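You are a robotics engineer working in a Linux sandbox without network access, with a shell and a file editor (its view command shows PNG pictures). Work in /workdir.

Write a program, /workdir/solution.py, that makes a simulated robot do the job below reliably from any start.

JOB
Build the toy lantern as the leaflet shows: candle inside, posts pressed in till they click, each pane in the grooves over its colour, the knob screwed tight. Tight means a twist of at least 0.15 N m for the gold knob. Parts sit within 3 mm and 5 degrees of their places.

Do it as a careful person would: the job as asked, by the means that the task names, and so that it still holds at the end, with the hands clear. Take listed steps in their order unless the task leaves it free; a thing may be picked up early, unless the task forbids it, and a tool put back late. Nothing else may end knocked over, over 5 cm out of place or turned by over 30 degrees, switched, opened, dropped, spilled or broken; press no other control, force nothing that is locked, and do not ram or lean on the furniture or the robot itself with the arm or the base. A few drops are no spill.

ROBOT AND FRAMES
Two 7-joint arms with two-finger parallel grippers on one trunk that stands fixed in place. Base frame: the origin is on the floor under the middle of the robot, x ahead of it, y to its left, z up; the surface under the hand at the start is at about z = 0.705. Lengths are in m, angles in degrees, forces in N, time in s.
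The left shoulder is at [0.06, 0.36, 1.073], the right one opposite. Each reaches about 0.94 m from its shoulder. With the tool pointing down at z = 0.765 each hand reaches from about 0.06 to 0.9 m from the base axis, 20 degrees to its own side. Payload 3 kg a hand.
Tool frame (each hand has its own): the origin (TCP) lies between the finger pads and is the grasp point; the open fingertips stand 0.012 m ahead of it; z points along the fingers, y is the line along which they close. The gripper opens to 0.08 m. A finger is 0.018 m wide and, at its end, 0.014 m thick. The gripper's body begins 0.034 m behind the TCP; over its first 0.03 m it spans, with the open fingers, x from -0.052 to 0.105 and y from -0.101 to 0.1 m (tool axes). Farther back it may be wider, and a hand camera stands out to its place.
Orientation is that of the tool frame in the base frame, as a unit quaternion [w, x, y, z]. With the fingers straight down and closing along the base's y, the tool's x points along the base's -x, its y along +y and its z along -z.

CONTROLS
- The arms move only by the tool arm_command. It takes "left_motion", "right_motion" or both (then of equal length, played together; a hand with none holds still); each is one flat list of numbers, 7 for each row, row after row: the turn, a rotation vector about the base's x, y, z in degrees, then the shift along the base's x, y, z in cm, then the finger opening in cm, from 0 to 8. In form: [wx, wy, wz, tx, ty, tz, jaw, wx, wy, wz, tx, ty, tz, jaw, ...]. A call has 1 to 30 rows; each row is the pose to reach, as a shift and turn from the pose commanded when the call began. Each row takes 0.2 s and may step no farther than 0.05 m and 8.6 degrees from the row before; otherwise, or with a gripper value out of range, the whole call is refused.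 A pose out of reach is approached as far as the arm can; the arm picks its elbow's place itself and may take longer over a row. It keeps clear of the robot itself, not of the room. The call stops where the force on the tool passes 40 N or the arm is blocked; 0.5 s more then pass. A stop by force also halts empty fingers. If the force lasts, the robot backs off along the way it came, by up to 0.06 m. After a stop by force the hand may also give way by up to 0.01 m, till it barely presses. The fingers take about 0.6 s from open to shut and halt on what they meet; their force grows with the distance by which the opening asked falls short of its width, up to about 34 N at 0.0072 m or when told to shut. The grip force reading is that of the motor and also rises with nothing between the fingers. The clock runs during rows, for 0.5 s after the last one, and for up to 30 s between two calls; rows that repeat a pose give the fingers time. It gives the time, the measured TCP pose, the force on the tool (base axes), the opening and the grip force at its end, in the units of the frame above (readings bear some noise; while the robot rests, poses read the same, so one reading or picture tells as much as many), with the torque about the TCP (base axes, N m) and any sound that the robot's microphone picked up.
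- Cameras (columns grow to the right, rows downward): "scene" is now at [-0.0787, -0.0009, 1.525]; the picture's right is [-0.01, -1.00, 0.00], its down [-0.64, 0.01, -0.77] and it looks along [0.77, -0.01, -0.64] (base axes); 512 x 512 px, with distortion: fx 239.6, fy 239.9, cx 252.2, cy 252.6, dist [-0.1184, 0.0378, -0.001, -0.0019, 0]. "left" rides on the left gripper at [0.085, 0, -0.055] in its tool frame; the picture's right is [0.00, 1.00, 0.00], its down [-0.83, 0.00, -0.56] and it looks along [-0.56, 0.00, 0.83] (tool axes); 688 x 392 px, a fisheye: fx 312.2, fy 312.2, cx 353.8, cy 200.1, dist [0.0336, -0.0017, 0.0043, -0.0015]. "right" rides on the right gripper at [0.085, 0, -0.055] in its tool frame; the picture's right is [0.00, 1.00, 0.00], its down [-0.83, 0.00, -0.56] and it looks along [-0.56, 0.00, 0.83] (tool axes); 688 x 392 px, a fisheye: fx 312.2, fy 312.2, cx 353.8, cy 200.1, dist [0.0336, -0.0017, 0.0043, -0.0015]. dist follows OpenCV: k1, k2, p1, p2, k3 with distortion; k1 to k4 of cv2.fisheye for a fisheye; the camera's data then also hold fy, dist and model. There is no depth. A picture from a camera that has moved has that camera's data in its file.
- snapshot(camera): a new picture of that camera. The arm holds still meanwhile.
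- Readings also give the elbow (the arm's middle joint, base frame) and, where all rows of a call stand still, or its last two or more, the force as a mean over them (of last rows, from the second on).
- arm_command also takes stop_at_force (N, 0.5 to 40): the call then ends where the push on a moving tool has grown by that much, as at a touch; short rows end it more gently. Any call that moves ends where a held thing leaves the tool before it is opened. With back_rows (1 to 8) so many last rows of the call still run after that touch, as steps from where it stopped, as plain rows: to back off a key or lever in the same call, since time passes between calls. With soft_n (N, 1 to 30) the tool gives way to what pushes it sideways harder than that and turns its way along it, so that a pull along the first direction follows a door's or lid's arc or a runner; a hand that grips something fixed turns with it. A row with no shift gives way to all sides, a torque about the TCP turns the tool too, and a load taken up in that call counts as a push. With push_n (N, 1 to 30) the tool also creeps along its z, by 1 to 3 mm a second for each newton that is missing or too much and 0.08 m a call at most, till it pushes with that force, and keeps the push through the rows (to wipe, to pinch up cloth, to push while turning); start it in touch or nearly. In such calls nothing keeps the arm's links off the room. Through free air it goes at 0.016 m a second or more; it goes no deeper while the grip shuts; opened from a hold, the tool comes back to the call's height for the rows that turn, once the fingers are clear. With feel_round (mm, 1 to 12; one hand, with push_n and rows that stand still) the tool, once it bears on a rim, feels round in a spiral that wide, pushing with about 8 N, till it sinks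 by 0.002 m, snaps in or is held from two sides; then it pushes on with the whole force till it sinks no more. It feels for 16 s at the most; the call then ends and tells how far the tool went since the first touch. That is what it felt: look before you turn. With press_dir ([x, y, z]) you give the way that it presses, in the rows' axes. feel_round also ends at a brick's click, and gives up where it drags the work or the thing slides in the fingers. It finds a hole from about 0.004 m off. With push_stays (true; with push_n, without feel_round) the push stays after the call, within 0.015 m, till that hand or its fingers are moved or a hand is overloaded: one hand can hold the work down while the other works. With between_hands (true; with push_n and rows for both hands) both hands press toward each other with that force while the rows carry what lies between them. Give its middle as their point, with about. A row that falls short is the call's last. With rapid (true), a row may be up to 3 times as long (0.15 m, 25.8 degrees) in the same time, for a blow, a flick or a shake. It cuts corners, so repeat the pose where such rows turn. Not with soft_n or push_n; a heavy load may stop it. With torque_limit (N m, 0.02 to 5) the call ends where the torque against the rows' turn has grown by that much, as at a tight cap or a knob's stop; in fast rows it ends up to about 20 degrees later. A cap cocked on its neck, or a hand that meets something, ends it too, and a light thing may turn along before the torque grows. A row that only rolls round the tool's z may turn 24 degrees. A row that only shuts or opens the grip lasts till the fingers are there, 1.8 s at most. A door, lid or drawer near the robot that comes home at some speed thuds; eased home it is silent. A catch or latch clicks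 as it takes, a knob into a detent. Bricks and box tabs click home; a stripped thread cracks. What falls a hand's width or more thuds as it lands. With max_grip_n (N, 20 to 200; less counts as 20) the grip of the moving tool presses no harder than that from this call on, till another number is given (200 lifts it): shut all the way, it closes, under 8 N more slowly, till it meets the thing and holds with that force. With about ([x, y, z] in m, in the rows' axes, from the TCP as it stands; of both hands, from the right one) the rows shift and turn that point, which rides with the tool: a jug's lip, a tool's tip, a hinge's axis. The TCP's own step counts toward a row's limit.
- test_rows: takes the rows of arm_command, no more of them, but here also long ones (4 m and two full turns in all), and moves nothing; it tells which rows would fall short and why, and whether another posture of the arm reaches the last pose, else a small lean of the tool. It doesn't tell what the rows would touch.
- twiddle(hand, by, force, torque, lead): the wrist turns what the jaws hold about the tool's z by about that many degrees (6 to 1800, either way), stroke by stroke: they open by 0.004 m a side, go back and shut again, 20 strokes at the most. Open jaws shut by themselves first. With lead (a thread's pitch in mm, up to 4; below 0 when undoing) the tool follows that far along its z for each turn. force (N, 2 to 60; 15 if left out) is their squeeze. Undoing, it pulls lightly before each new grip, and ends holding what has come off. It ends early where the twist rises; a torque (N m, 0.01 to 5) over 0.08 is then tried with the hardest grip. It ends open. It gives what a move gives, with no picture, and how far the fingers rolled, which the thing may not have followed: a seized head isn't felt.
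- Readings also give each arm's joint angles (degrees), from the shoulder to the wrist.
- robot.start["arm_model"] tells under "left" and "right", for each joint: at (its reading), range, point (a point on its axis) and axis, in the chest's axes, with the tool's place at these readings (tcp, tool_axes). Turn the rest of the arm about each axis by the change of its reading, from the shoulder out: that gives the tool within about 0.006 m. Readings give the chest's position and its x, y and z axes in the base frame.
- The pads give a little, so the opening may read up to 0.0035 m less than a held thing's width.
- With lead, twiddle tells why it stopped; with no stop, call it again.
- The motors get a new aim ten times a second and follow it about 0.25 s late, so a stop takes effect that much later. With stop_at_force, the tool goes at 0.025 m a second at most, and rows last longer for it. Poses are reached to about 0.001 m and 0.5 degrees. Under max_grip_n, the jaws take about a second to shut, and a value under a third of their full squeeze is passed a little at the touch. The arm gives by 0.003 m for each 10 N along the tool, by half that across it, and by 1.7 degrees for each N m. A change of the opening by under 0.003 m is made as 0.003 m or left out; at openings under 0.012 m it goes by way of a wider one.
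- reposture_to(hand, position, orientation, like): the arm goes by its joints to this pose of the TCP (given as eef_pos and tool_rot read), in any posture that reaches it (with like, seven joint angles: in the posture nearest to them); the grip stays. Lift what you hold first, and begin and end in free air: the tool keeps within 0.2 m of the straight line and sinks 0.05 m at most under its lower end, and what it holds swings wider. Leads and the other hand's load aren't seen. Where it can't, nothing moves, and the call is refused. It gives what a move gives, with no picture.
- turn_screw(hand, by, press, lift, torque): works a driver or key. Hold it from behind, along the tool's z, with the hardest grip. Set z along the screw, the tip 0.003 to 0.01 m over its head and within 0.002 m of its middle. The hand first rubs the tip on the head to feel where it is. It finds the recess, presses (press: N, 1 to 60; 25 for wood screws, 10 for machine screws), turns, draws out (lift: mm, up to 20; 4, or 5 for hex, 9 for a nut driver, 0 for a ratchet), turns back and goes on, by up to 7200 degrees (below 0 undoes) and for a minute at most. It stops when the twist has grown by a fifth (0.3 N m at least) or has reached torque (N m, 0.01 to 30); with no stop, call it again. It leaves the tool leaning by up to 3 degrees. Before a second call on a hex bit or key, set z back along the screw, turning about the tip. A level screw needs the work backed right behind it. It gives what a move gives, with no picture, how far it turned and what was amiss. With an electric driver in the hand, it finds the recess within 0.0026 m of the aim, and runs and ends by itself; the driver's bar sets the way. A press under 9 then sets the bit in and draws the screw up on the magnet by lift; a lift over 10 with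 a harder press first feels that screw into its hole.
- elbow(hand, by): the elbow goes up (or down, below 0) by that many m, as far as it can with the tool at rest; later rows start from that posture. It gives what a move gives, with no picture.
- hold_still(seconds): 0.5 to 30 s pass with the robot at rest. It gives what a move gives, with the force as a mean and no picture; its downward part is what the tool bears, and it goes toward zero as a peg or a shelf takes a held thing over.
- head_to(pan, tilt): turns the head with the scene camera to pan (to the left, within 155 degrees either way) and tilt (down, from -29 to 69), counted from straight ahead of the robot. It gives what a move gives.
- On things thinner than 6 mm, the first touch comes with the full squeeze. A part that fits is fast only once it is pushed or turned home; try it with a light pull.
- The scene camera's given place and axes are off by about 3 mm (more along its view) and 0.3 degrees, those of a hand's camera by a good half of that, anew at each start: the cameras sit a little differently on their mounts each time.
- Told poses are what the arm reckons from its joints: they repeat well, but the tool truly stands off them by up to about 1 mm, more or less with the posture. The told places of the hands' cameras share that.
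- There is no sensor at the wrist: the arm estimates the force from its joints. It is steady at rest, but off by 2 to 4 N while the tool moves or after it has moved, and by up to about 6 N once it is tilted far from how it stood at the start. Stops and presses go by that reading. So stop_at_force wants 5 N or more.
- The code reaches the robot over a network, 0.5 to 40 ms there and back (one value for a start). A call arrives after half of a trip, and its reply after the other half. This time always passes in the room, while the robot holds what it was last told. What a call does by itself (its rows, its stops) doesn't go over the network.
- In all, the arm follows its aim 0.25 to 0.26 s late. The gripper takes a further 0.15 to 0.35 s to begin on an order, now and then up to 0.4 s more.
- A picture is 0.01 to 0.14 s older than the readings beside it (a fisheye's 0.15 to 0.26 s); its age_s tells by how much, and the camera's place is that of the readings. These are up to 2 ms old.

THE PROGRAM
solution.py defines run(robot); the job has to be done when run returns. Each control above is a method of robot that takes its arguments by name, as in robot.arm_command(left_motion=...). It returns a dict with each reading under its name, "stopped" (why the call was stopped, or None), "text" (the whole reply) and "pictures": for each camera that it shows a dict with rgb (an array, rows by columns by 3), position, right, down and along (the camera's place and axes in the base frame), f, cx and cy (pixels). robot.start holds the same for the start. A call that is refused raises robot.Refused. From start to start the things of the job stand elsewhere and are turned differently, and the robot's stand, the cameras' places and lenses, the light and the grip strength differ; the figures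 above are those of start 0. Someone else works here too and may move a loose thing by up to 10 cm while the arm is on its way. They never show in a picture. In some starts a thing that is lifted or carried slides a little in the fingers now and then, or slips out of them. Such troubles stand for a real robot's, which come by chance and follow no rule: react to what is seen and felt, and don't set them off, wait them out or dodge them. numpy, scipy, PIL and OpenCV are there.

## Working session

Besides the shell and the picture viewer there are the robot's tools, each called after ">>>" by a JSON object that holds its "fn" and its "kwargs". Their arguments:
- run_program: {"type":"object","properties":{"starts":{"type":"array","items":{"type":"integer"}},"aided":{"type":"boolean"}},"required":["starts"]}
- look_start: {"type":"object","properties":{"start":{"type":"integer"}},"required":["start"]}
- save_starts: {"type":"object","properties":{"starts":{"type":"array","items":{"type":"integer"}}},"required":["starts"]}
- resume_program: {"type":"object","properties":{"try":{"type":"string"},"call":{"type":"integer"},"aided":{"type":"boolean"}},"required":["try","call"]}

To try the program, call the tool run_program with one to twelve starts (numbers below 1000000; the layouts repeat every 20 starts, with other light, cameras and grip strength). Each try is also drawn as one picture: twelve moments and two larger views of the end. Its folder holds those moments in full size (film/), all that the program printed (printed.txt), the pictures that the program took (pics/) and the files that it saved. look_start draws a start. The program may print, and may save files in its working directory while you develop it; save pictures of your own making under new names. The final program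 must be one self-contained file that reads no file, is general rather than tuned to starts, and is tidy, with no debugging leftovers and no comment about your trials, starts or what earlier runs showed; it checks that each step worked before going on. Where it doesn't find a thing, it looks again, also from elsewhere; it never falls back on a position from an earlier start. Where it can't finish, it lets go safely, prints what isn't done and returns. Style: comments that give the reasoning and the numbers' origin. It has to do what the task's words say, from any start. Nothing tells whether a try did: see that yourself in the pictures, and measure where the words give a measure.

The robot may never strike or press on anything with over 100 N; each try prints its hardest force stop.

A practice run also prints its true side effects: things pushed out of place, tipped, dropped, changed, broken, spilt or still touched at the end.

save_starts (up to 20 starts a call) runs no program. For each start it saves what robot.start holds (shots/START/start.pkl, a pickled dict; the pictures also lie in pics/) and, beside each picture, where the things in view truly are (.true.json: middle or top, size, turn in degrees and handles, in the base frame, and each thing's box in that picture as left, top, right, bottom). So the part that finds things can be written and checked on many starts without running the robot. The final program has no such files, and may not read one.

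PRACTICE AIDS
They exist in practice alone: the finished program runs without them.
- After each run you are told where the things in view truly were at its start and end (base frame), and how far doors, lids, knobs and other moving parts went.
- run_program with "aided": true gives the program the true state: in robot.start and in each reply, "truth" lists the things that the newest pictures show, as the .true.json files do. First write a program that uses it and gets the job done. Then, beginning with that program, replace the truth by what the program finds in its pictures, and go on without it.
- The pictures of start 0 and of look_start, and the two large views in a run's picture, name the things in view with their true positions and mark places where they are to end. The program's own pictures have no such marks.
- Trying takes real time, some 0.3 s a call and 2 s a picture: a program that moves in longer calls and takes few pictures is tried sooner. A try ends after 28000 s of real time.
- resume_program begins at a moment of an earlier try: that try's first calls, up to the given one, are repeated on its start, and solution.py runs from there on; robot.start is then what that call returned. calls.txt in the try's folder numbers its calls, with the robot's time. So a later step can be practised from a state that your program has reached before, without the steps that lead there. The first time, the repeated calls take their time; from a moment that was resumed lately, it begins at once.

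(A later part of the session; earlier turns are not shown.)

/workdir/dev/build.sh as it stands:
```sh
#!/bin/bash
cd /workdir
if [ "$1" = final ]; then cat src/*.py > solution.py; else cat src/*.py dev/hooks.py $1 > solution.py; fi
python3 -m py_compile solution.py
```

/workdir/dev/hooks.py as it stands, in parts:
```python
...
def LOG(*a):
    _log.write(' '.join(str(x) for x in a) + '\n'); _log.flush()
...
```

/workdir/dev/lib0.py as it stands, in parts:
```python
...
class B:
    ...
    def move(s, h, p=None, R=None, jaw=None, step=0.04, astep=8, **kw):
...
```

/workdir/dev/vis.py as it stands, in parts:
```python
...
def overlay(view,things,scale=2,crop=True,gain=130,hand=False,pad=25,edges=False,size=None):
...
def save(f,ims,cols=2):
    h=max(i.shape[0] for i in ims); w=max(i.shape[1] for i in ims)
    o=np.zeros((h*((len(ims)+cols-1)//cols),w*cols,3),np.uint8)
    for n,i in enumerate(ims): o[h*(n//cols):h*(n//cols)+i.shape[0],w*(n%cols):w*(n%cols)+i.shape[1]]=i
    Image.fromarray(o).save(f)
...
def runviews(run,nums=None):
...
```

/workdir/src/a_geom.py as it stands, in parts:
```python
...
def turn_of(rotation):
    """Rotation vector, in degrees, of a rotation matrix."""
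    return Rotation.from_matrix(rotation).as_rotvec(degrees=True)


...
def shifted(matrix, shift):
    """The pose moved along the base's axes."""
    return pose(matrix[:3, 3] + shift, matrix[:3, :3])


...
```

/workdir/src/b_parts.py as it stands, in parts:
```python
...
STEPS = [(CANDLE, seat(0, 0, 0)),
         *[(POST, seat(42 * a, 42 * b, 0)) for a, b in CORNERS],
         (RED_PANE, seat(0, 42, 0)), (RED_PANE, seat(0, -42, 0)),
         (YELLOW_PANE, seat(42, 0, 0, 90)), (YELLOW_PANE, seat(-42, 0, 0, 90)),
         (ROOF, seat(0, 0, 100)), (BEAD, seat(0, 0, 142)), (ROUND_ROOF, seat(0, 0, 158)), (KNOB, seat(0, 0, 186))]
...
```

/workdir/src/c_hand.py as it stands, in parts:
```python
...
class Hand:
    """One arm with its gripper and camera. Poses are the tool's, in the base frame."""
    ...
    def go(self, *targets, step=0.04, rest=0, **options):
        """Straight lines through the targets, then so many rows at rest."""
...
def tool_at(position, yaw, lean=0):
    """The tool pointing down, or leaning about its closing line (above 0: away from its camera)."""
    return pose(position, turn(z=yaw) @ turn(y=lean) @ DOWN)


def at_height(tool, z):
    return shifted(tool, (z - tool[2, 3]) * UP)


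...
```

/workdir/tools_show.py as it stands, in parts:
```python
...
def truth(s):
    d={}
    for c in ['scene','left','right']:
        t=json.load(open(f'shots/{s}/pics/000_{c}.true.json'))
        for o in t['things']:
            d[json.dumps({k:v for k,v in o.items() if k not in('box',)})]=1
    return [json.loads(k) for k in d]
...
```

```bash
cd /workdir && grep -n -B3 -A10 twiddle dev/e1.py; tail -30 runs/009_start2/log.txt | cut -c1-300; for r in 011 012 013 014; do echo == $r; tail -32 runs/${r}_start2/log.txt | cut -c1-260; done
```

```text
97-    rel=pose([0,0,0.186])
98-    t=place(L,KNOB,g,rel,-20,1e-3,0.011,1.0,(1.5,1.5,1.5,1,1,0))
99-    truth(L,'knob')
100:    L.take_in(robot.twiddle(hand='left',by=720,force=15,torque=0.06,lead=3)); LOG(L.reply['text'].split('\n')[-4:]); truth(L,'n')
101-    L.jaw=0.05; L.go(shifted(L.now,[0,0,0.05]),rest=3); L.look(); truth(L,'n')
  c211 t363 r [573.2, -74.7, 918.8, 0.0, 0.3, -0.2] F [-0.1, 0.9, 1.5] Tz 0.04 w 23.0 g 31.7 row 6 (right hand): TOUCH 
left to go 0.9519293304622867
  c212 t364 r [573.2, -74.7, 918.8, 0.0, 0.3, -0.2] F [-0.2, 0.9, 1.2] Tz 0.04 w 40.0 g 0.0  
  c213 t366 r [573.8, -74.9, 979.0, 0.1, 0.1, -0.1] F [-1.2, 1.2, 1.4] Tz -0.02 w 40.0 g 0.0  
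left 54
TRUTH [('square lantern roof', [0.573, -0.074, 0.878], -87.0, 0), ('round lantern roof', [0.573, -0.074, 0.901], 39.0, 0)]
  c215 t369 r [499.3, -419.5, 1019.8, 0.1, 0.1, -0.1] F [0.8, 0.7, 0.1] Tz -0.08 w 40.0 g 0.1  
  c216 t373 l [538.9, 250.7, 819.8, -0.1, 0.1, 0.2] F [-0.5, -0.8, 0.3] Tz -0.01 w 79.7 g 0.1  
seen 55 [539.8, 251.1, 710.0, 0.0, 0.0, -130.0] 0.9818181818181818
  c218 t374 l [539.7, 252.0, 752.8, -0.1, 0.1, 0.1] F [0.4, 1.0, -0.4] Tz 0.06 w 49.9 g 0.1  
  c219 t375 l [540.1, 250.6, 724.4, 0.5, -0.0, -0.3] F [-0.2, -0.3, 0.5] Tz 0.02 w 49.9 g 0.0  
  c220 t377 l [540.0, 250.7, 724.5, 0.5, -0.0, -0.3] F [0.1, -0.5, 0.3] Tz 0.01 w 27.2 g 32.2  
  c221 t379 l [540.3, 250.8, 764.4, 0.5, -0.0, -0.3] F [0.0, -0.2, -0.4] Tz -0.06 w 27.2 g 31.6  
held 56 [0.2, 0.3, 14.5, 0.5, -0.0, 129.7] [-0.6, 0.1, 13.7, 0.4, 0.1, 129.7] 0.8918918918918919
  c223 t384 l [573.5, -74.0, 951.6, -0.1, 0.0, -19.6] F [-0.7, -0.3, 0.6] Tz -0.02 w 27.2 g 32.1  
hover 57 [-0.9, 0.1, 14.2, 0.4, 0.1, 129.7] 0.6578947368421053 base [573.4, -74.4, 728.8, -0.0, 0.1, 93.1] 0.863013698630137
target [572.6, -74.2, 929.0, 0.3, -0.2, -20.0]
  c225 t385 l [572.8, -74.3, 942.3, 0.3, -0.2, -20.0] F [-0.5, -0.1, 0.1] Tz 0.03 w 27.2 g 31.7  
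  c226 t386 l [573.3, -74.1, 937.9, 0.4, -0.2, -20.0] F [0.8, 0.7, -1.7] Tz -0.02 w 27.2 g 31.9 row 5 (left hand): TOUCH 
entered 2.109333545882043
  c227 t404 l [572.8, -74.5, 935.3, 0.4, -0.4, -21.4] F [2.8, 1.2, 6.0] Tz -0.01 w 27.2 g 32.0  ['the left tool went since the first touch: [-0.0008, -0.0001, -0.0012]']
felt, entered 4.709333545881979
  c228 t405 l [572.7, -74.0, 934.4, 0.2, -0.3, -20.9] F [0.1, 0.7, -1.4] Tz -0.04 w 27.0 g 32.7 row 2 (left hand): TOUCH 
left to go 5.390666454118009
TRUTH [('gold knob', [0.572, -0.074, 0.934], -145.0, 0)]
  c229 t463 l [572.4, -77.0, 931.5, 0.2, -0.6, 160.2] F [0.3, 0.3, -0.3] Tz 0.02 w 42.1 g 0.1  ['fingers rolled: 720.0', 'strokes: 6']
['chest axes: [[1.0, 0.0, 0.0], [0.0, 1.0, 0.0], [0.0, 0.0, 1.0]]', 'head pan, tilt: [-11.7, 54.9]', 'fingers rolled: 720.0', 'strokes: 6']
TRUTH [('lantern base', [0.574, -0.075, 0.72], 93.0, 0), ('toy candle', [0.574, -0.075, 0.753], -157.0, 0), ('red picture pane', [0.532, -0.077, 0.778], -87.0, 0), ('yellow picture pane', [0.572, -0.033, 0.778], -177.0, 0), ('yellow picture pane', [0.577, -0.116, 0.778], -177.0, 0), ('red picture pa
  c230 t465 l [572.4, -76.3, 981.7, 0.2, -0.6, 160.2] F [-0.6, 0.0, -0.3] Tz -0.11 w 50.2 g 0.1  
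TRUTH [('lantern base', [0.574, -0.075, 0.72], 93.0, 0), ('toy candle', [0.574, -0.075, 0.753], -157.0, 0), ('red picture pane', [0.532, -0.077, 0.778], -87.0, 0), ('yellow picture pane', [0.572, -0.033, 0.778], -177.0, 0), ('yellow picture pane', [0.577, -0.116, 0.778], -177.0, 0), ('red picture pa
== 011
left_tool_rot: [0.0, -0.498, 0.867, -0.001]
left_ft_force: [-1.9, 1.2, 3.9]
left_mean force: [-0.82, 0.43, 2.45]
left_torque: [0.13, -0.07, -0.1]
left_grip_width: 0.0279
left_grip_force: 31.8
left_joint angles: [43.4, 31.4, -3.6, 98.0, 2.4, 50.6, 98.5]
left_elbow: [0.2338, 0.2022, 1.2998]
right_eef_pos: [0.4994, -0.4194, 1.02]
right_tool_rot: [-0.001, 0.001, 1.0, 0.001]
right_ft_force: [0.8, -1.5, 0.8]
right_mean force: [0.64, -1.65, 0.81]
right_torque: [0.24, 0.09, -0.05]
right_grip_width: 0.04
right_grip_force: 0.0
right_joint angles: [-0.7, -14.2, -6.9, 142.3, -2.0, 52.0, -6.1]
right_elbow: [0.062, -0.37, 1.399]
left joints allow a turn about the tool's z of: [340.0, -50.0]
chest position: [-0.0001, -0.0001, 1.0728]
chest axes: [[1.0, 0.0, 0.0001], [0.0, 1.0, 0.0], [-0.0001, 0.0, 1.0]]
head pan, tilt: [-11.7, 54.9]
  c56 t490 l [573.3, -74.1, 913.0, -0.0, -0.2, 55.8] F [-4.2, 0.9, 14.0] Tz -0.1 w 27.9 g 32.1  
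TRUTH [('lantern base', [0.573, -0.074, 0.72], 94.0, 0), ('square lantern roof', [0.573, -0.074, 0.878], -86.0, 0), ('round lantern roof', [0.573, -0.074, 0.901], 27.0, 0), ('gold knob', [0.573, -0.074, 0.928], -151.0, 0)]
  c57 t492 l [573.4, -74.2, 913.0, -0.2, -0.2, 52.0] F [-4.0, 1.7, 14.8] Tz -0.06 w 27.9 g 32.2  
TRUTH [('lantern base', [0.573, -0.074, 0.72], 94.0, 0), ('square lantern roof', [0.573, -0.074, 0.878], -86.0, 0), ('round lantern roof', [0.573, -0.074, 0.901], 25.0, 0), ('gold knob', [0.573, -0.074, 0.928], -155.0, 0)]
  c58 t493 l [573.4, -74.2, 913.0, -0.2, -0.2, 47.6] F [-3.8, 2.9, 15.5] Tz -0.05 w 27.9 g 32.7  
TRUTH [('lantern base', [0.573, -0.074, 0.72], 94.0, 0), ('square lantern roof', [0.574, -0.074, 0.878], -86.0, 0), ('round lantern roof', [0.574, -0.074, 0.901], 23.0, 0), ('gold knob', [0.574, -0.074, 0.928], -159.0, 0)]
  c59 t494 l [573.5, -74.3, 912.9, -0.1, -0.3, 43.7] F [-4.6, 3.9, 16.3] Tz -0.01 w 27.9 g 32.2  
TRUTH [('lantern base', [0.573, -0.074, 0.72], 94.0, 0), ('square lantern roof', [0.574, -0.074, 0.878], -86.0, 0), ('round lantern roof', [0.574, -0.074, 0.901], 21.0, 0), ('gold knob', [0.574, -0.074, 0.928], -163.0, 0)]
  c60 t496 l [573.6, -73.8, 912.8, -0.1, -0.3, 43.6] F [0.3, -0.2, -0.4] Tz -0.03 w 49.9 g 0.1  
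  c61 t497 l [572.9, -73.4, 954.9, -0.1, -0.3, 43.6] F [-0.7, -0.5, -0.6] Tz -0.1 w 49.9 g 0.0  
TRUTH [('lantern base', [0.573, -0.074, 0.72], 94.0, 0), ('square lantern roof', [0.574, -0.074, 0.878], -86.0, 0), ('round lantern roof', [0.574, -0.074, 0.901], 21.0, 0), ('gold knob', [0.574, -0.074, 0.928], -163.0, 0)]
== 012
right_torque: [0.14, 0.13, 0.05]
right_grip_width: 0.04
right_grip_force: 0.1
right_joint angles: [-0.7, -14.2, -6.9, 142.3, -2.0, 52.0, -6.1]
right_elbow: [0.062, -0.37, 1.399]
left joints allow a turn about the tool's z of: [180.0, -180.0]
chest position: [0.0002, 0.0002, 1.0728]
chest axes: [[1.0, 0.0, -0.0001], [0.0, 1.0, -0.0003], [0.0001, 0.0003, 1.0]]
head pan, tilt: [-11.7, 54.9]
stopped in row 2 (left hand): the torque grew by the amount asked; the commanded pose is now the measured one
  c52 t497 l [572.3, -75.5, 925.2, -0.2, 0.0, -98.4] F [-1.0, 1.0, 0.6] Tz -0.1 w 27.2 g 31.8  
  c53 t498 l [572.4, -75.5, 925.2, -0.2, 0.0, -98.4] F [-1.1, 1.1, 0.5] Tz -0.09 w 27.2 g 31.6  
  c54 t499 l [572.4, -75.5, 925.2, -0.2, 0.0, -98.4] F [-0.7, 1.0, 0.8] Tz -0.1 w 27.2 g 32.3  
  c55 t501 l [573.0, -76.0, 925.2, -0.3, -0.1, -101.8] F [-5.2, 3.2, 15.5] Tz 0.02 w 27.2 g 31.4  
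TRUTH [('lanter', [0.572, -0.074, 0.72], 90.0, 0), ('round ', [0.573, -0.075, 0.901], 36.0, 0), ('gold k', [0.573, -0.075, 0.926], -157.0, 0)]
  c56 t502 l [572.8, -76.3, 925.0, -0.3, -0.2, -105.8] F [-2.1, 1.0, 15.1] Tz 0.17 w 27.2 g 32.1  
TRUTH [('lanter', [0.572, -0.074, 0.72], 90.0, 0), ('round ', [0.573, -0.075, 0.901], 36.0, 0), ('gold k', [0.573, -0.075, 0.926], -158.0, 0)]
  c57 t503 l [572.7, -76.8, 924.6, -0.4, -0.0, -109.8] F [-4.5, 2.5, 16.1] Tz 0.25 w 27.4 g 32.2  
TRUTH [('lanter', [0.573, -0.074, 0.72], 90.0, 0), ('round ', [0.573, -0.075, 0.901], 35.0, 0), ('gold k', [0.573, -0.075, 0.926], -159.0, 0)]
  c58 t505 l [572.5, -77.4, 924.4, -0.1, -0.2, -113.8] F [-4.5, 0.2, 15.0] Tz 0.29 w 27.4 g 32.1  
TRUTH [('lanter', [0.573, -0.074, 0.72], 90.0, 0), ('round ', [0.573, -0.075, 0.901], 35.0, 0), ('gold k', [0.573, -0.075, 0.926], -161.0, 0)]
  c59 t506 l [571.9, -78.0, 924.4, -0.1, -0.2, -117.7] F [-4.2, -0.7, 15.0] Tz 0.23 w 27.4 g 32.1  
TRUTH [('lanter', [0.573, -0.074, 0.72], 90.0, 0), ('round ', [0.573, -0.075, 0.901], 35.0, 0), ('gold k', [0.573, -0.075, 0.926], -161.0, 0)]
  c60 t507 l [571.7, -78.3, 924.5, -0.2, -0.1, -121.8] F [-5.4, -0.4, 15.8] Tz 0.3 w 27.4 g 31.8  
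TRUTH [('lanter', [0.573, -0.074, 0.72], 90.0, 0), ('round ', [0.573, -0.075, 0.901], 35.0, 0), ('gold k', [0.574, -0.075, 0.927], -162.0, 0)]
  c61 t508 l [572.6, -77.1, 924.5, -0.2, -0.4, -125.9] F [-3.6, 1.8, 14.9] Tz 0.24 w 27.4 g 32.5  
TRUTH [('lanter', [0.574, -0.073, 0.72], 89.0, 0), ('round ', [0.574, -0.074, 0.901], 34.0, 0), ('gold k', [0.575, -0.074, 0.926], -164.0, 0)]
  c62 t510 l [573.7, -76.1, 924.6, -0.4, -0.3, -129.7] F [-3.1, 3.7, 15.5] Tz 0.31 w 27.4 g 31.9  
TRUTH [('lanter', [0.575, -0.073, 0.72], 88.0, 0), ('round ', [0.575, -0.073, 0.901], 33.0, 0), ('gold k', [0.576, -0.073, 0.926], -166.0, 0)]
  c63 t511 l [574.1, -76.6, 926.7, -0.4, -0.3, -129.7] F [0.8, -0.9, 3.3] Tz -0.06 w 50.0 g 0.2  
  c64 t513 l [572.4, -75.6, 965.9, -0.2, 0.3, -130.2] F [-0.4, 0.4, -0.6] Tz -0.02 w 50.4 g 0.0  
TRUTH [('lanter', [0.574, -0.073, 0.72], 87.0, 0), ('round ', [0.565, -0.068, 0.909], 35.0, 0), ('gold k', [0.566, -0.068, 0.934], -163.0, 0)]
== 013
  c-1 t510 l [573.6, -76.0, 924.5, -0.4, -0.3, -129.7] F [-3.1, 3.7, 15.5] Tz 0.31 w 27.4 g 32.3  
  c0 t510 r [499.0, -419.0, 1020.3, 0.1, 0.1, -0.1] F [1.3, 0.0, 1.0] Tz 0.07 w 40.0 g 0.1  
TRUTH [('lanter', [0.575, -0.073, 0.72], 88.0, 0), ('square', [0.575, -0.073, 0.878], -93.0, 0), ('gold k', [0.576, -0.073, 0.926], -166.0, 0)]
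  c1 t511 l [573.6, -76.0, 924.5, -0.4, -0.2, -129.8] F [-2.9, 3.6, 15.7] Tz 0.26 w 27.4 g 32.1  
TRUTH [('lanter', [0.575, -0.073, 0.72], 88.0, 0), ('square', [0.576, -0.073, 0.878], -93.0, 0), ('gold k', [0.576, -0.073, 0.926], -166.0, 0)]
  c3 t513 l [573.5, -75.9, 924.5, -0.4, -0.2, -129.8] F [-0.1, -0.5, 0.9] Tz 0.03 w 31.3 g 0.0  
TRUTH [('lanter', [0.575, -0.073, 0.72], 87.0, 0), ('square', [0.575, -0.072, 0.878], -92.0, 0), ('gold k', [0.575, -0.072, 0.926], -165.0, 0)]
  c5 t514 l [573.6, -75.9, 924.6, -0.4, -0.2, -129.8] F [-0.1, -0.5, 0.8] Tz 0.03 w 36.4 g 0.0  
TRUTH [('lanter', [0.575, -0.073, 0.72], 87.0, 0), ('square', [0.575, -0.072, 0.878], -92.0, 0), ('gold k', [0.575, -0.072, 0.926], -165.0, 0)]
  c7 t515 l [573.5, -75.9, 924.5, -0.4, -0.2, -129.8] F [-0.1, -0.5, 0.6] Tz 0.03 w 50.4 g 0.1  
TRUTH [('lanter', [0.575, -0.073, 0.72], 87.0, 0), ('square', [0.575, -0.072, 0.878], -92.0, 0), ('gold k', [0.575, -0.072, 0.926], -165.0, 0)]
  c9 t516 l [572.5, -75.4, 921.5, -0.4, -0.2, -130.3] F [0.0, 1.1, 0.7] Tz 0.06 w 50.4 g 0.1  
TRUTH [('lanter', [0.575, -0.073, 0.72], 87.0, 0), ('square', [0.575, -0.072, 0.878], -92.0, 0), ('gold k', [0.575, -0.072, 0.926], -165.0, 0)]
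  c10 t516 l [572.6, -75.7, 928.1, -0.4, -0.2, -130.3] F [-0.7, 0.4, -0.6] Tz -0.13 w 50.4 g 0.0  
TRUTH [('lanter', [0.575, -0.073, 0.72], 87.0, 0), ('square', [0.575, -0.072, 0.878], -92.0, 0), ('gold k', [0.575, -0.072, 0.926], -165.0, 0)]
  c11 t517 l [572.7, -75.6, 933.7, -0.4, -0.2, -130.3] F [-0.3, 0.8, -0.8] Tz -0.09 w 50.4 g 0.1  
TRUTH [('lanter', [0.575, -0.073, 0.72], 87.0, 0), ('square', [0.575, -0.072, 0.878], -92.0, 0), ('gold k', [0.575, -0.072, 0.926], -165.0, 0)]
  c12 t518 l [572.4, -75.5, 939.4, -0.4, -0.2, -130.3] F [0.1, -0.7, -0.8] Tz -0.08 w 50.4 g 0.1  
TRUTH [('lanter', [0.575, -0.073, 0.72], 87.0, 0), ('square', [0.575, -0.072, 0.878], -92.0, 0), ('gold k', [0.575, -0.072, 0.926], -165.0, 0)]
  c13 t518 l [572.3, -75.7, 945.5, -0.4, -0.2, -130.3] F [0.5, 0.1, -1.9] Tz -0.07 w 50.4 g 0.1  
TRUTH [('lanter', [0.575, -0.073, 0.72], 87.0, 0), ('square', [0.575, -0.072, 0.878], -92.0, 0), ('gold k', [0.575, -0.072, 0.926], -165.0, 0)]
== 014
  c-1 t510 l [573.6, -76.0, 924.5, -0.4, -0.3, -129.7] F [-3.1, 3.7, 15.5] Tz 0.31 w 27.4 g 32.3  
  c0 t510 r [499.0, -419.0, 1020.3, 0.1, 0.1, -0.1] F [1.3, 0.0, 1.0] Tz 0.07 w 40.0 g 0.1  
TRUTH [('lanter', [0.575, -0.073, 0.72], 88.0, 0), ('square', [0.575, -0.073, 0.878], -93.0, 0), ('gold k', [0.576, -0.073, 0.926], -166.0, 0)]
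  c1 t511 l [574.3, -76.6, 927.1, -0.4, -0.3, -129.7] F [0.5, -0.6, 3.4] Tz -0.06 w 50.0 g 0.0  
TRUTH [('lanter', [0.574, -0.072, 0.722], 87.0, 2), ('square', [0.569, -0.068, 0.88], -93.0, 2), ('gold k', [0.568, -0.067, 0.929], -165.0, 2)]
t: 511.4
left_eef_pos: [0.5743, -0.0766, 0.9271]
left_tool_rot: [0.004, 0.905, 0.425, 0.001]
left_ft_force: [0.5, -0.6, 3.4]
left_mean force: [0.28, -0.34, 2.0]
left_torque: [0.09, -0.07, -0.06]
left_grip_width: 0.05
left_grip_force: 0.0
left_joint angles: [15.4, 34.1, 29.2, 96.8, -19.6, 53.8, -77.7]
left_elbow: [0.2781, 0.2579, 1.294]
right_eef_pos: [0.4994, -0.4192, 1.0201]
right_tool_rot: [-0.001, 0.001, 1.0, 0.001]
right_ft_force: [2.0, -0.1, 0.9]
right_mean force: [1.96, -0.15, 0.9]
right_torque: [0.13, 0.24, 0.05]
right_grip_width: 0.04
right_grip_force: 0.0
right_joint angles: [-0.7, -14.2, -6.9, 142.3, -2.0, 52.0, -6.1]
right_elbow: [0.0619, -0.37, 1.3992]
left joints allow a turn about the tool's z of: [150.0, -230.0]
chest position: [0.0, -0.0002, 1.0728]
chest axes: [[1.0, 0.0, 0.0], [0.0, 1.0, 0.0001], [0.0, -0.0001, 1.0]]
head pan, tilt: [-11.7, 54.9]
  c3 t513 l [572.8, -75.6, 965.9, -0.2, 0.3, -130.2] F [-0.2, -0.5, 0.4] Tz 0.01 w 50.4 g 0.0  
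TRUTH [('lanter', [0.574, -0.073, 0.72], 87.0, 0), ('square', [0.592, -0.099, 0.884], -116.0, 7), ('gold k', [0.592, -0.093, 0.933], 170.0, 7)]
```

```bash
cd /workdir && tail -22 runs/018_start43/log.txt | cut -c1-400; tail -5 runs/018_start43/calls.txt | cut -c1-300; tail -8 runs/018_start43/printed.txt | cut -c1-300; cat tools_show.py; python3 - <<'E'
import sys; sys.path.insert(0,'.')
from tools_show import truth
for s in range(20):
    t=truth(s)
    t=t if isinstance(t,list) else list(t.values())
    print(s,[(o['name'][:9],o['centre'][:2]) for o in t if o['name'] in('gold knob','green lantern bead','toy candle','round lantern roof','lantern base')])
E
```

```text
    c274 t410 r [504.3 65.8 943.2 0.1 0.3 -25.2] F -0.4 0.5 0.6 Tz 0.06 w 21.8   T[2, 1, 18] tilt 0
< enter True 
> press_home right 
    c275 t412 r [504.7 65.9 918.8 0.0 0.1 -25.2] F -0.1 -1.4 0.8 Tz 0.04 w 21.8 row 6 (right hand): TOUCH  T[1, 1, 18] tilt 0
< press_home True 
> let_go right 
    c276 t414 r [504.7 65.9 918.8 0.0 0.1 -25.2] F -0.1 -1.4 0.6 Tz 0.03 w 26.6   
    c277 t415 r [504.7 65.4 918.7 0.0 0.1 -25.2] F -0.1 -1.4 0.5 Tz 0.12 w 40.7   
   fit see_lantern [78] [503.2 66.4 729.5 -0.0 0.0 4.8] d [0.2 0.3 0.5 -0.0 0.0 -0.1] 0.45
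   fit let_go [78] [502.9 67.2 887.7 -0.3 0.2 4.9] d [-0.1 1.1 0.8 -0.2 0.2 -0.0] 0.77
< let_go True 
    c279 t416 r [504.5 65.4 949.0 0.0 0.1 -25.2] F -1.2 -1.2 -1.6 Tz 0.06 w 40.7   
> build_in knob 
> fetch knob
> pick left knob
    c280 t420 r [460.6 -418.7 1019.2 0.1 14.8 0.3] F -2.0 -0.5 -0.6 Tz 0.13 w 40.7   
    c281 t423 l [286.5 225.3 956.2 0.1 -0.1 -0.2] F -1.9 0.1 -1.0 Tz 0.18 w 44.8   
   refine knob [79] [287.5 225.8 705.0 0.0 0.0 0.0] d [1.2 0.5 -0.3 0.0 0.0 0.0] 1.00
    c283 t424 l [286.6 225.7 936.3 0.1 -0.0 -0.2] F -1.8 0.7 -1.1 Tz 0.15 w 44.8  ["left hand out of reach, approached as far as the arm can: row 1 (row 1: the arm would meet the robot's body; short by 0.014 m and 0.0 degrees)"] 
   refine knob [79, 80] [288.2 226.0 705.0 0.0 0.0 0.0] d [0.7 0.2 0.0 0.0 0.0 0.0] 0.98
    c285 t425 l [286.3 225.7 936.3 0.1 -0.1 -0.2] F -1.6 -0.5 -1.3 Tz 0.17 w 44.8  ["left hand out of reach, approached as far as the arm can: row 1 (row 1: the arm would meet the robot's body; short by 0.038 m and 0.0 degrees)"] 
    c286 t426 l [286.3 225.6 936.4 0.1 -0.0 -0.2] F -1.7 -0.2 -1.2 Tz 0.18 w 44.8  ["left hand out of reach, approached as far as the arm can: row 1 (row 1: the arm would meet the robot's body; short by 0.004 m and 0.0 degrees)"] 
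282 423.2 s snapshot
283 424.0 s arm_command
284 424.0 s snapshot
285 424.8 s arm_command
286 425.5 s arm_command
    return self.take_in(self.robot.arm_command(**motion, **options))
                        ~~~~~~~~~~~~~~~~~~~~~~^^^^^^^^^^^^^^^^^^^^^
           ~~~~~~~~~~~~^^
Refused: row 1 steps farther than a row can; nothing moved
import json,pickle,numpy as np
def truth(s):
    d={}
    for c in ['scene','left','right']:
        t=json.load(open(f'shots/{s}/pics/000_{c}.true.json'))
        for o in t['things']:
            d[json.dumps({k:v for k,v in o.items() if k not in('box',)})]=1
    return [json.loads(k) for k in d]
if __name__=='__main__':
    for s in range(20):
        T=truth(s)
        st=pickle.load(open(f'shots/{s}/start.pkl','rb'))
        print('START',s,st['left_eef_pos'],st['right_eef_pos'],st['head pan, tilt'],st['chest position'])
        print('   ',' | '.join(f"{o['name'].replace('lantern ','').replace('picture ','')} {o['centre'][0]:.3f},{o['centre'][1]:.3f},{o['foot_top_z'][0]:.3f} y{o['yaw']:.0f}" for o in T))
0 [('lantern b', [0.659, 0.052]), ('toy candl', [0.543, 0.009]), ('green lan', [0.579, 0.422]), ('round lan', [0.655, -0.268]), ('gold knob', [0.508, 0.363])]
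1 [('lantern b', [0.699, -0.13]), ('toy candl', [0.508, -0.056]), ('green lan', [0.535, -0.122]), ('round lan', [0.715, -0.469]), ('gold knob', [0.614, 0.065])]
2 [('lantern b', [0.573, -0.07]), ('toy candl', [0.449, -0.179]), ('green lan', [0.379, 0.085]), ('round lan', [0.623, -0.475]), ('gold knob', [0.539, 0.251])]
3 [('lantern b', [0.503, 0.067]), ('toy candl', [0.489, 0.554]), ('green lan', [0.318, 0.538]), ('round lan', [0.52, -0.295]), ('gold knob', [0.286, 0.226])]
4 [('lantern b', [0.661, -0.03]), ('toy candl', [0.582, 0.346]), ('green lan', [0.507, 0.451]), ('round lan', [0.676, -0.373]), ('gold knob', [0.462, 0.0])]
5 [('lantern b', [0.568, -0.129]), ('toy candl', [0.39, 0.248]), ('green lan', [0.434, -0.062]), ('round lan', [0.605, -0.415]), ('gold knob', [0.386, 0.133])]
6 [('lantern b', [0.638, 0.015]), ('toy candl', [0.482, 0.009]), ('green lan', [0.475, 0.549]), ('round lan', [0.67, -0.295]), ('gold knob', [0.596, 0.398])]
7 [('lantern b', [0.524, -0.076]), ('toy candl', [0.438, 0.221]), ('green lan', [0.389, 0.152]), ('round lan', [0.355, -0.2]), ('gold knob', [0.371, -0.012])]
8 [('lantern b', [0.603, -0.046]), ('toy candl', [0.513, 0.317]), ('green lan', [0.451, -0.047]), ('round lan', [0.62, -0.395]), ('gold knob', [0.55, 0.42])]
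9 [('lantern b', [0.49, 0.024]), ('toy candl', [0.366, 0.077]), ('green lan', [0.344, 0.188]), ('round lan', [0.552, -0.388]), ('gold knob', [0.4, 0.261])]
10 [('lantern b', [0.648, 0.028]), ('toy candl', [0.526, 0.502]), ('green lan', [0.591, 0.488]), ('round lan', [0.677, -0.337]), ('gold knob', [0.48, 0.363])]
11 [('lantern b', [0.611, -0.083]), ('toy candl', [0.464, -0.131]), ('green lan', [0.551, 0.299]), ('round lan', [0.62, -0.445]), ('gold knob', [0.381, 0.264])]
12 [('lantern b', [0.688, -0.02]), ('toy candl', [0.622, 0.165]), ('green lan', [0.567, -0.049]), ('round lan', [0.715, -0.406]), ('gold knob', [0.529, 0.231])]
13 [('lantern b', [0.706, -0.01]), ('toy candl', [0.474, 0.184]), ('green lan', [0.638, 0.219]), ('round lan', [0.72, -0.345]), ('gold knob', [0.502, 0.004])]
14 [('lantern b', [0.619, -0.115]), ('toy candl', [0.476, -0.083]), ('green lan', [0.433, 0.206]), ('round lan', [0.62, -0.445]), ('gold knob', [0.539, 0.254])]
15 [('lantern b', [0.505, -0.109]), ('toy candl', [0.349, -0.131]), ('green lan', [0.373, 0.369]), ('round lan', [0.57, -0.445]), ('gold knob', [0.408, 0.185])]
16 [('lantern b', [0.489, 0.038]), ('toy candl', [0.427, 0.42]), ('green lan', [0.328, 0.441]), ('round lan', [0.503, -0.317]), ('gold knob', [0.339, 0.072])]
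17 [('lantern b', [0.606, -0.069]), ('toy candl', [0.528, 0.167]), ('green lan', [0.43, 0.115]), ('round lan', [0.623, -0.36]), ('gold knob', [0.43, 0.309])]
18 [('lantern b', [0.618, -0.101]), ('toy candl', [0.507, 0.155]), ('green lan', [0.507, -0.163]), ('round lan', [0.655, -0.418]), ('gold knob', [0.436, 0.204])]
19 [('lantern b', [0.716, -0.075]), ('toy candl', [0.588, -0.059]), ('green lan', [0.625, 0.319]), ('round lan', [0.72, -0.385]), ('gold knob', [0.528, 0.176])]
```

```bash
cd /workdir && cat > dev/e6.py <<'E'
def run(robot):
    L,R=Hand(robot,'left'),Hand(robot,'right')
    L.jaw=0.045; R.jaw=0.04
    def test(h,*poses):
        rows=[]
        for each in poses:
            rows += [*turn_of(each[:3, :3] @ h.now[:3, :3].T), *(100 * (each[:3, 3] - h.now[:3, 3])), 100 * h.jaw]
        t0=_time.time()
        try: r=robot.test_rows(**{h.name+'_motion':[round(float(v),4) for v in rows]})
        except robot.Refused as e: return 'REFUSED '+str(e)
        return str({k:v for k,v in r.items() if k not in ('text',)})[:200]+' || '+r['text'].replace('\n',' / ')
    LOG(L.reply['text'])
    p=np.array([0.2882,0.226,0.719])
    for yaw,lean in ((0,0),(-90,0),(-170,0),(60,0),(0,15),(0,-15),(0,30),(0,-30),(-90,15),(-90,-15)):
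        T=tool_at(p,yaw,lean)
        LOG('L',yaw,lean,test(L,at_height(T,.96),T))
    T=tool_at(p,0)
    LOG('L via',test(L,shifted(at_height(T,.96),[.08,0,0]),shifted(at_height(T,.80),[.08,0,0]),at_height(T,.80),T))
    for yaw,lean in ((0,0),(90,0),(0,-15)):
        T=tool_at(p,yaw,lean)
        LOG('R',yaw,lean,test(R,at_height(T,.99),T))
    L.go(at_height(L.now,1.0)); L.go(tool_at([.46,.42,1.02],0,15))
    for x in (.24,.28,.32,.36,.40):
        for y in (-.1,0,.1,.2,.3,.4,.5,.6):
            T=tool_at([x,y,.72],0)
            LOG('grid',x,y,test(L,at_height(T,1.0),at_height(T,.9),at_height(T,.8),T)[:420])
E
dev/build.sh dev/e6.py
```

```text
(no output)
```

>>> {"fn": "resume_program", "kwargs": {"try": "018_start43", "call": 281}}

```text
start 43: the program ran to its end; ended at 428 s after 56 calls; force stops 0; side effects: none; picture: runs/019_start43/film.png
truly, at the start (base frame, m): lantern base middle [0.503, 0.067, 0.72], turned -175.0 degrees; toy candle middle [0.49, 0.554, 0.729], turned 132.0 degrees; red picture pane middle [0.532, -0.16, 0.759], turned -90.0 degrees; yellow picture pane middle [0.472, -0.16, 0.759], turned -90.0 degrees; yellow picture pane middle [0.352, -0.16, 0.759], turned -90.0 degrees; red picture pane middle [0.412, -0.16, 0.759], turned -90.0 degrees; square lantern roof middle [0.384, -0.302, 0.758], turned -90.0 degrees; green lantern bead middle [0.319, 0.538, 0.713], turned 21.0 degrees; round lantern roof middle [0.52, -0.295, 0.724], turned -90.0 degrees; lantern post middle [0.505, 0.43, 0.774], turned -90.0 degrees; lantern post middle [0.505, 0.37, 0.774], turned -90.0 degrees; lantern post middle [0.505, 0.31, 0.774], turned -90.0 degrees; lantern post middle [0.505, 0.25, 0.774], turned -90.0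 degrees; gold knob middle [0.286, 0.226, 0.716], turned 52.0 degrees; blue cylinder block middle [0.658, -0.243, 0.724], turned -73.0 degrees; red cube block middle [0.68, -0.19, 0.721], turned -90.0 degrees
truly, at the end (base frame, m): lantern base middle [0.504, 0.066, 0.72], turned -175.0 degrees; toy candle middle [0.504, 0.066, 0.753], turned 137.0 degrees; red picture pane middle [0.5, 0.108, 0.778], turned -175.0 degrees; yellow picture pane middle [0.546, 0.07, 0.778], turned -85.0 degrees; yellow picture pane middle [0.462, 0.063, 0.778], turned -85.0 degrees; red picture pane middle [0.507, 0.025, 0.778], turned -175.0 degrees; square lantern roof middle [0.503, 0.067, 0.878], turned -85.0 degrees; green lantern bead middle [0.503, 0.067, 0.879], turned 41.0 degrees; round lantern roof middle [0.504, 0.067, 0.901], turned -136.0 degrees; lantern post middle [0.458, 0.105, 0.777], turned -85.0 degrees; lantern post middle [0.542, 0.112, 0.777], turned 5.0 degrees; lantern post middle [0.549, 0.028, 0.777], turned 5.0 degrees; lantern post middle [0.465, 0.021, 0.777], turned 5.0 degrees; gold knob middle [0.286, 0.226, 0.716], turned 52.0 degrees; tray of lantern posts middle [0.446, 0.34, 0.715], turned -90.0 degrees; glockenspiel mallet middle [0.562, -0.52, 0.713], turned -90.0 degrees
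truly, parts that move: shape sorter lid turns from 0 (shut) to 115 (open) degrees: -0 at the start, -0 to -0 on the way, -0 at the end; left birch drawer slides from 0 (shut) to 304 (open) mm: 0 at the start, 0 to 0 on the way, 0 at the end; top grey drawer slides from 0 (shut) to 296 (open) mm: 0 at the start, 0 to 0 on the way, 0 at the end; middle birch drawer slides from 0 (shut) to 304 (open) mm: 0 at the start, 0 to 0 on the way, 0 at the end
```

```bash
cd /workdir && sed -n 1,45p runs/019_start43/log.txt | cut -c1-620; grep ^grid runs/019_start43/log.txt | sed 's/.*grid/grid/' | awk -F'\\|\\|' '{print substr($1,1,14), substr($2,1,230)}'
```

```text
    c-1 t423 l [286.2 225.6 956.1 0.1 -0.1 -0.2] F -1.9 0.1 -1.0 Tz 0.18 w 44.8   
    c0 t423 r [460.5 -418.7 1019.2 0.1 14.8 0.1] F -0.9 -0.2 -0.7 Tz 0.11 w 40.7   
t: 423.2
left_eef_pos: [0.2862, 0.2256, 0.9561]
left_tool_rot: [0.001, 0.002, 1.0, 0.001]
left_ft_force: [-1.9, 0.1, -1.0]
left_mean force: [-1.7, 0.13, -1.02]
left_torque: [-0.29, -0.27, 0.18]
left_grip_width: 0.0448
left_grip_force: 0.0
left_joint angles: [-112.5, 57.9, 133.5, 173.7, -44.0, 62.4, 62.3]
left_elbow: [0.024, 0.602, 1.2891]
right_eef_pos: [0.4605, -0.4187, 1.0192]
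right_tool_rot: [-0.129, -0.001, 0.992, 0.001]
right_ft_force: [-0.9, -0.2, -0.7]
right_mean force: [-0.91, -0.22, -0.62]
right_torque: [0.07, 0.01, 0.11]
right_grip_width: 0.0407
right_grip_force: 0.1
right_joint angles: [-26.9, -13.2, 18.8, 138.2, 2.1, 68.9, -10.3]
right_elbow: [0.0758, -0.338, 1.3981]
left joints allow a turn about the tool's z of: [100.0, -50.0]
chest position: [-0.0, -0.0002, 1.0729]
chest axes: [[1.0, 0.0, 0.0], [0.0, 1.0, 0.0], [0.0, 0.0, 1.0]]
head pan, tilt: [6.4, 51.9]
L 0 0 {'stopped': None, 'left hand would fall short': "row 2 (row 2: the arm would meet the robot's body; short by 0.214 m and 0.0 degrees; another posture of the arm reaches the last pose)", 'pictures': {} || left hand would fall short: row 2 (row 2: the arm would meet the robot's body; short by 0.214 m and 0.0 degrees; another posture of the arm reaches the last pose)
L -90 0 {'stopped': None, 'left hand would fall short': "row 2 (row 2: the arm would meet the robot's body; short by 0.227 m and 0.0 degrees; another posture of the arm reaches the last pose)", 'pictures': {} || left hand would fall short: row 2 (row 2: the arm would meet the robot's body; short by 0.227 m and 0.0 degrees; another posture of the arm reaches the last pose)
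L -170 0 {'stopped': None, 'left hand would fall short': "row 2 (row 2: the arm would meet the robot's body; short by 0.241 m and 0.0 degrees; another posture of the arm reaches the last pose)", 'pictures': {} || left hand would fall short: row 2 (row 2: the arm would meet the robot's body; short by 0.241 m and 0.0 degrees; another posture of the arm reaches the last pose)
L 60 0 {'stopped': None, 'left hand would fall short': 'row 2 (row 2: joint 4, 7 at its end (1 is at the shoulder); short by 0.238 m and 0.0 degrees; another posture of the arm reaches the last pose)', 'pict || left hand would fall short: row 2 (row 2: joint 4, 7 at its end (1 is at the shoulder); short by 0.238 m and 0.0 degrees; another posture of the arm reaches the last pose)
L 0 15 {'stopped': None, 'every row is in reach': '', 'pictures': {}} || every row is in reach
L 0 -15 {'stopped': None, 'left hand would fall short': "row 1, 2 (row 1: the arm would meet the robot's body; short by 0.003 m and 11.0 degrees; another posture of the arm reaches the last pose)", 'pictures' || left hand would fall short: row 1, 2 (row 1: the arm would meet the robot's body; short by 0.003 m and 11.0 degrees; another posture of the arm reaches the last pose)
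L 0 30 {'stopped': None, 'every row is in reach': '', 'pictures': {}} || every row is in reach
L 0 -30 {'stopped': None, 'left hand would fall short': "row 1, 2 (row 1: the arm would meet the robot's body; short by 0.004 m and 26.0 degrees; no clear posture reaches the last pose from here; it does with || left hand would fall short: row 1, 2 (row 1: the arm would meet the robot's body; short by 0.004 m and 26.0 degrees; no clear posture reaches the last pose from here; it does with the tool turned by [-9.0, 11.0, -5.0] degrees about the base axes)
L -90 15 {'stopped': None, 'left hand would fall short': "row 2 (row 2: the arm would meet the robot's body; short by 0.179 m and 0.0 degrees; another posture of the arm reaches the last pose)", 'pictures': {} || left hand would fall short: row 2 (row 2: the arm would meet the robot's body; short by 0.179 m and 0.0 degrees; another posture of the arm reaches the last pose)
L -90 -15 {'stopped': None, 'left hand would fall short': "row 1, 2 (row 1: the arm would meet the robot's body; short by 0.004 m and 75.0 degrees; another posture of the arm reaches the last pose)", 'pictures' || left hand would fall short: row 1, 2 (row 1: the arm would meet the robot's body; short by 0.004 m and 75.0 degrees; another posture of the arm reaches the last pose)
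L via {'stopped': None, 'left hand would fall short': "row 3 (row 3: the arm would meet the robot's body; short by 0.06 m and 0.0 degrees; another posture of the arm reaches the last pose)", 'pictures': {}} || left hand would fall short: row 3 (row 3: the arm would meet the robot's body; short by 0.06 m and 0.0 degrees; another posture of the arm reaches the last pose)
R 0 0 {'stopped': None, 'right hand would fall short': 'row 1, 2 (row 1: the arm would meet the other arm; short by 0.13 m and 3.0 degrees; no clear posture reaches the last pose from here; it does with the || right hand would fall short: row 1, 2 (row 1: the arm would meet the other arm; short by 0.13 m and 3.0 degrees; no clear posture reaches the last pose from here; it does with the tool turned by [0.0, -15.0, 0.0] degrees about the base axes)
R 90 0 {'stopped': None, 'right hand would fall short': 'row 1, 2 (row 1: the arm would meet the other arm; short by 0.094 m and 12.0 degrees; no clear posture reaches the last pose from here; it does with t || right hand would fall short: row 1, 2 (row 1: the arm would meet the other arm; short by 0.094 m and 12.0 degrees; no clear posture reaches the last pose from here; it does with the tool turned by [0.0, -15.0, 0.0] degrees about the base axes)
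R 0 -15 {'stopped': None, 'right hand would fall short': 'row 1, 2 (row 1: the arm would meet the other arm; short by 0.149 m and 6.0 degrees; another posture of the arm reaches the last pose)', 'pictures': { || right hand would fall short: row 1, 2 (row 1: the arm would meet the other arm; short by 0.149 m and 6.0 degrees; another posture of the arm reaches the last pose)
    c1 t424 l [286.1 225.7 1000.4 0.1 -0.1 -0.2] F -1.4 -1.3 -2.6 Tz 0.04 w 44.8   
    c2 t426 l [460.4 420.1 1019.5 -0.1 14.9 -0.1] F -2.0 -0.6 -0.6 Tz -0.02 w 44.8   
grid 0.24 -0.1 {'stopped': None, 'every row is in reach': '', 'pictures': {}} || every row is in reach
grid 0.24 0 {'stopped': None, 'every row is in reach': '', 'pictures': {}} || every row is in reach
grid 0.24 0.1 {'stopped': None, 'every row is in reach': '', 'pictures': {}} || every row is in reach
grid 0.24 0.2 {'stopped': None, 'left hand would fall short': "row 2, 3, 4 (row 2: the arm would meet the robot's body; short by 0.069 m and 0.0 degrees; another posture of the arm reaches the last pose)", 'picture || left hand would fall short: row 2, 3, 4 (row 2: the arm would meet the robot's body; short by 0.069 m and 0.0 degrees; another posture of the arm reaches the last pose)
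grid 0.24 -0.1  every row is in reach
grid 0.24 0 {'  every row is in reach
grid 0.24 0.1   every row is in reach
grid 0.24 0.2   left hand would fall short: row 2, 3, 4 (row 2: the arm would meet the robot's body; short by 0.069 m and 0.0 degrees; another posture of the arm reaches the last pose)
grid 0.24 0.3   left hand would fall short: row 1, 2, 3, 4 (row 1: joint 2, 4 at its end (1 is at the shoulder); short by 0.019 m and 1.0 degrees; no clear posture reaches the last pose from here; it does with the tool turned by [0.
grid 0.24 0.4   left hand would fall short: row 1, 2, 3, 4 (row 1: the arm would meet the robot's body; short by 0.028 m and 2.0 degrees; no clear posture reaches the last pose from here; it does with the tool turned by [-30.0, 0.0,
grid 0.24 0.5   left hand would fall short: row 2, 3, 4 (row 2: the arm would meet the robot's body; short by 0.084 m and 0.0 degrees; another posture of the arm reaches the last pose)
grid 0.24 0.6   left hand would fall short: row 2, 3, 4 (row 2: the arm would meet the robot's body; short by 0.056 m and 0.0 degrees; another posture of the arm reaches the last pose)
grid 0.28 -0.1  every row is in reach
grid 0.28 0 {'  every row is in reach
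grid 0.28 0.1   every row is in reach
grid 0.28 0.2   left hand would fall short: row 2, 3, 4 (row 2: the arm would meet the robot's body; short by 0.013 m and 0.0 degrees; another posture of the arm reaches the last pose)
grid 0.28 0.3   left hand would fall short: row 2, 3, 4 (row 2: the arm would meet the robot's body; short by 0.081 m and 0.0 degrees; another posture of the arm reaches the last pose)
grid 0.28 0.4   left hand would fall short: row 2, 3, 4 (row 2: the arm would meet the robot's body; short by 0.084 m and 0.0 degrees; another posture of the arm reaches the last pose)
grid 0.28 0.5   left hand would fall short: row 2, 3, 4 (row 2: the arm would meet the robot's body; short by 0.07 m and 0.0 degrees; another posture of the arm reaches the last pose)
grid 0.28 0.6   left hand would fall short: row 2, 3, 4 (row 2: the arm would meet the robot's body; short by 0.009 m and 0.0 degrees; another posture of the arm reaches the last pose)
grid 0.32 -0.1  every row is in reach
grid 0.32 0 {'  every row is in reach
grid 0.32 0.1   every row is in reach
grid 0.32 0.2   every row is in reach
grid 0.32 0.3   left hand would fall short: row 2, 3, 4 (row 2: the arm would meet the robot's body; short by 0.028 m and 0.0 degrees; another posture of the arm reaches the last pose)
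grid 0.32 0.4   left hand would fall short: row 2, 3, 4 (row 2: the arm would meet the robot's body; short by 0.048 m and 0.0 degrees; another posture of the arm reaches the last pose)
grid 0.32 0.5   left hand would fall short: row 2, 3 (row 2: the arm would meet the robot's body; short by 0.025 m and 0.0 degrees; another posture of the arm reaches the last pose)
grid 0.32 0.6   every row is in reach
grid 0.36 -0.1  every row is in reach
grid 0.36 0 {'  every row is in reach
grid 0.36 0.1   every row is in reach
grid 0.36 0.2   every row is in reach
grid 0.36 0.3   every row is in reach
grid 0.36 0.4   every row is in reach
grid 0.36 0.5   every row is in reach
grid 0.36 0.6   every row is in reach
grid 0.4 -0.1   every row is in reach
grid 0.4 0 {'s  every row is in reach
grid 0.4 0.1 {  every row is in reach
grid 0.4 0.2 {  every row is in reach
grid 0.4 0.3 {  every row is in reach
grid 0.4 0.4 {  every row is in reach
grid 0.4 0.5 {  every row is in reach
grid 0.4 0.6 {  every row is in reach
```

```bash
cd /workdir
grep -n "let_go" runs/018_start40/log.txt runs/018_start43/log.txt | grep fit | cut -c1-200
cat > dev/t9.py <<'E'
exec(open('/workdir/dev/vis.py').read())
run=sys.argv[1]; who=sys.argv[2]; pick=[int(a) for a in sys.argv[3].split(',')]
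F=[json.loads(l) for l in open(f'/workdir/runs/{run}/fits.txt')]
F=[f for f in F if f[0]==who]
V=runviews('/workdir/runs/'+run,[F[i][1][0] for i in pick])
ims=[]
for i in pick:
    f=F[i]; kind=STEPS[i][0]
    ims.append(overlay(V[f[1][0]],[(kind.shape,np.array(f[2]))],size=500,pad=40))
save('/tmp/o.png',ims,3)
E
python3 dev/t9.py 018_start40 let_go 0,1,5,7,9,12
```

```text
runs/018_start40/log.txt:61:   fit let_go [19] [659.4 51.4 733.9 0.1 0.2 -80.3] d [-0.2 -0.2 4.6 -0.2 0.1 0.0] 0.94
runs/018_start40/log.txt:95:   fit let_go [23] [611.5 85.8 729.3 -0.1 -0.1 -80.6] d [-0.0 0.1 -0.2 0.1 -0.1 -0.0] 0.99
runs/018_start40/log.txt:129:   fit let_go [27] [625.8 3.3 729.5 -0.1 -0.2 -80.8] d [0.2 0.1 0.3 0.2 -0.1 0.0] 0.99
runs/018_start40/log.txt:162:   fit let_go [31] [708.8 17.2 729.4 -0.1 -0.1 -81.1] d [0.0 -0.1 0.0 0.1 -0.0 0.0] 0.98
runs/018_start40/log.txt:196:   fit let_go [35] [696.2 100.1 729.4 -0.0 -0.1 -81.3] d [0.0 0.1 0.0 0.1 -0.0 -0.0] 0.97
runs/018_start40/log.txt:233:   fit let_go [40] [701.4 59.9 732.2 0.1 -0.1 -80.9] d [0.0 -0.1 2.4 0.1 -0.0 0.2] 0.78
runs/018_start40/log.txt:268:   fit let_go [45] [618.6 46.4 732.4 0.0 -0.1 -81.1] d [-0.0 -0.0 2.7 0.0 -0.0 0.1] 0.78
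runs/018_start40/log.txt:304:   fit let_go [50] [666.3 11.5 732.4 -0.1 -0.1 8.6] d [0.0 0.2 2.9 -0.2 0.0 -0.0] 0.77
runs/018_start40/log.txt:340:   fit let_go [55] [653.5 94.1 732.1 -0.0 0.1 8.6] d [0.0 0.0 2.6 -0.0 0.0 0.1] 0.65
runs/018_start40/log.txt:374:   fit let_go [60] [659.8 53.3 829.9 -0.1 -0.0 -81.5] d [0.3 -0.8 0.7 -0.0 -0.1 -0.1] 0.88
runs/018_start40/log.txt:410:   fit let_go [65] [661.4 52.6 871.2 -0.0 -0.1 -81.4] d [0.3 -0.0 -0.0 0.1 -0.0 0.0] 0.85
runs/018_start40/log.txt:447:   fit let_go [70] [660.2 54.0 887.7 0.1 0.0 -81.3] d [-0.3 -0.3 1.0 -0.0 0.1 -0.0] 0.62
runs/018_start40/log.txt:516:   fit let_go [75] [661.7 51.9 922.3 -0.0 -0.0 -81.2] d [-0.0 0.2 7.6 -0.0 0.0 0.0] 0.92
runs/018_start43/log.txt:61:   fit let_go [19] [504.3 66.7 734.0 0.1 -0.0 5.3] d [-0.3 -0.4 4.7 0.1 -0.1 0.1] 0.92
runs/018_start43/log.txt:95:   fit let_go [23] [465.7 21.0 729.2 -0.2 -0.0 5.1] d [0.4 0.3 -0.4 -0.2 -0.0 -0.0] 1.00
runs/018_start43/log.txt:129:   fit let_go [27] [549.8 27.9 729.6 -0.2 -0.1 5.1] d [0.1 0.0 0.1 -0.1 -0.1 -0.0] 0.96
runs/018_start43/log.txt:163:   fit let_go [31] [542.7 111.8 729.4 -0.1 -0.2 5.0] d [0.1 -0.0 -0.1 -0.2 -0.2 0.0] 0.98
runs/018_start43/log.txt:197:   fit let_go [35] [459.4 104.5 729.3 -0.1 -0.2 5.2] d [-0.0 0.5 0.7 -0.1 -0.2 -0.0] 1.00
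runs/018_start43/log.txt:234:   fit let_go [40] [499.7 108.3 731.9 -0.3 0.1 4.8] d [0.0 0.2 2.9 -0.2 0.0 -0.1] 0.73
runs/018_start43/log.txt:283:   fit let_go [53] [506.6 24.8 731.5 -0.2 0.1 5.0] d [0.0 0.2 2.5 -0.1 0.0 0.0] 0.73
runs/018_start43/log.txt:319:   fit let_go [58] [545.3 70.0 730.8 -0.1 0.1 94.9] d [0.0 -0.2 1.7 0.1 0.0 -0.0] 0.82
runs/018_start43/log.txt:355:   fit let_go [63] [461.7 63.0 730.7 -0.2 0.1 95.0] d [0.0 -0.2 1.6 0.1 0.0 0.1] 0.93
runs/018_start43/log.txt:389:   fit let_go [68] [502.7 66.8 829.4 -0.1 0.1 4.9] d [-0.1 0.1 0.7 -0.1 0.1 -0.2] 0.93
runs/018_start43/log.txt:426:   fit let_go [73] [505.0 66.3 870.9 -0.0 0.1 4.8] d [-0.0 0.1 -0.4 -0.0 -0.0 -0.0] 0.86
runs/018_start43/log.txt:463:   fit let_go [78] [502.9 67.2 887.7 -0.3 0.2 4.9] d [-0.1 1.1 0.8 -0.2 0.2 -0.0] 0.77
```

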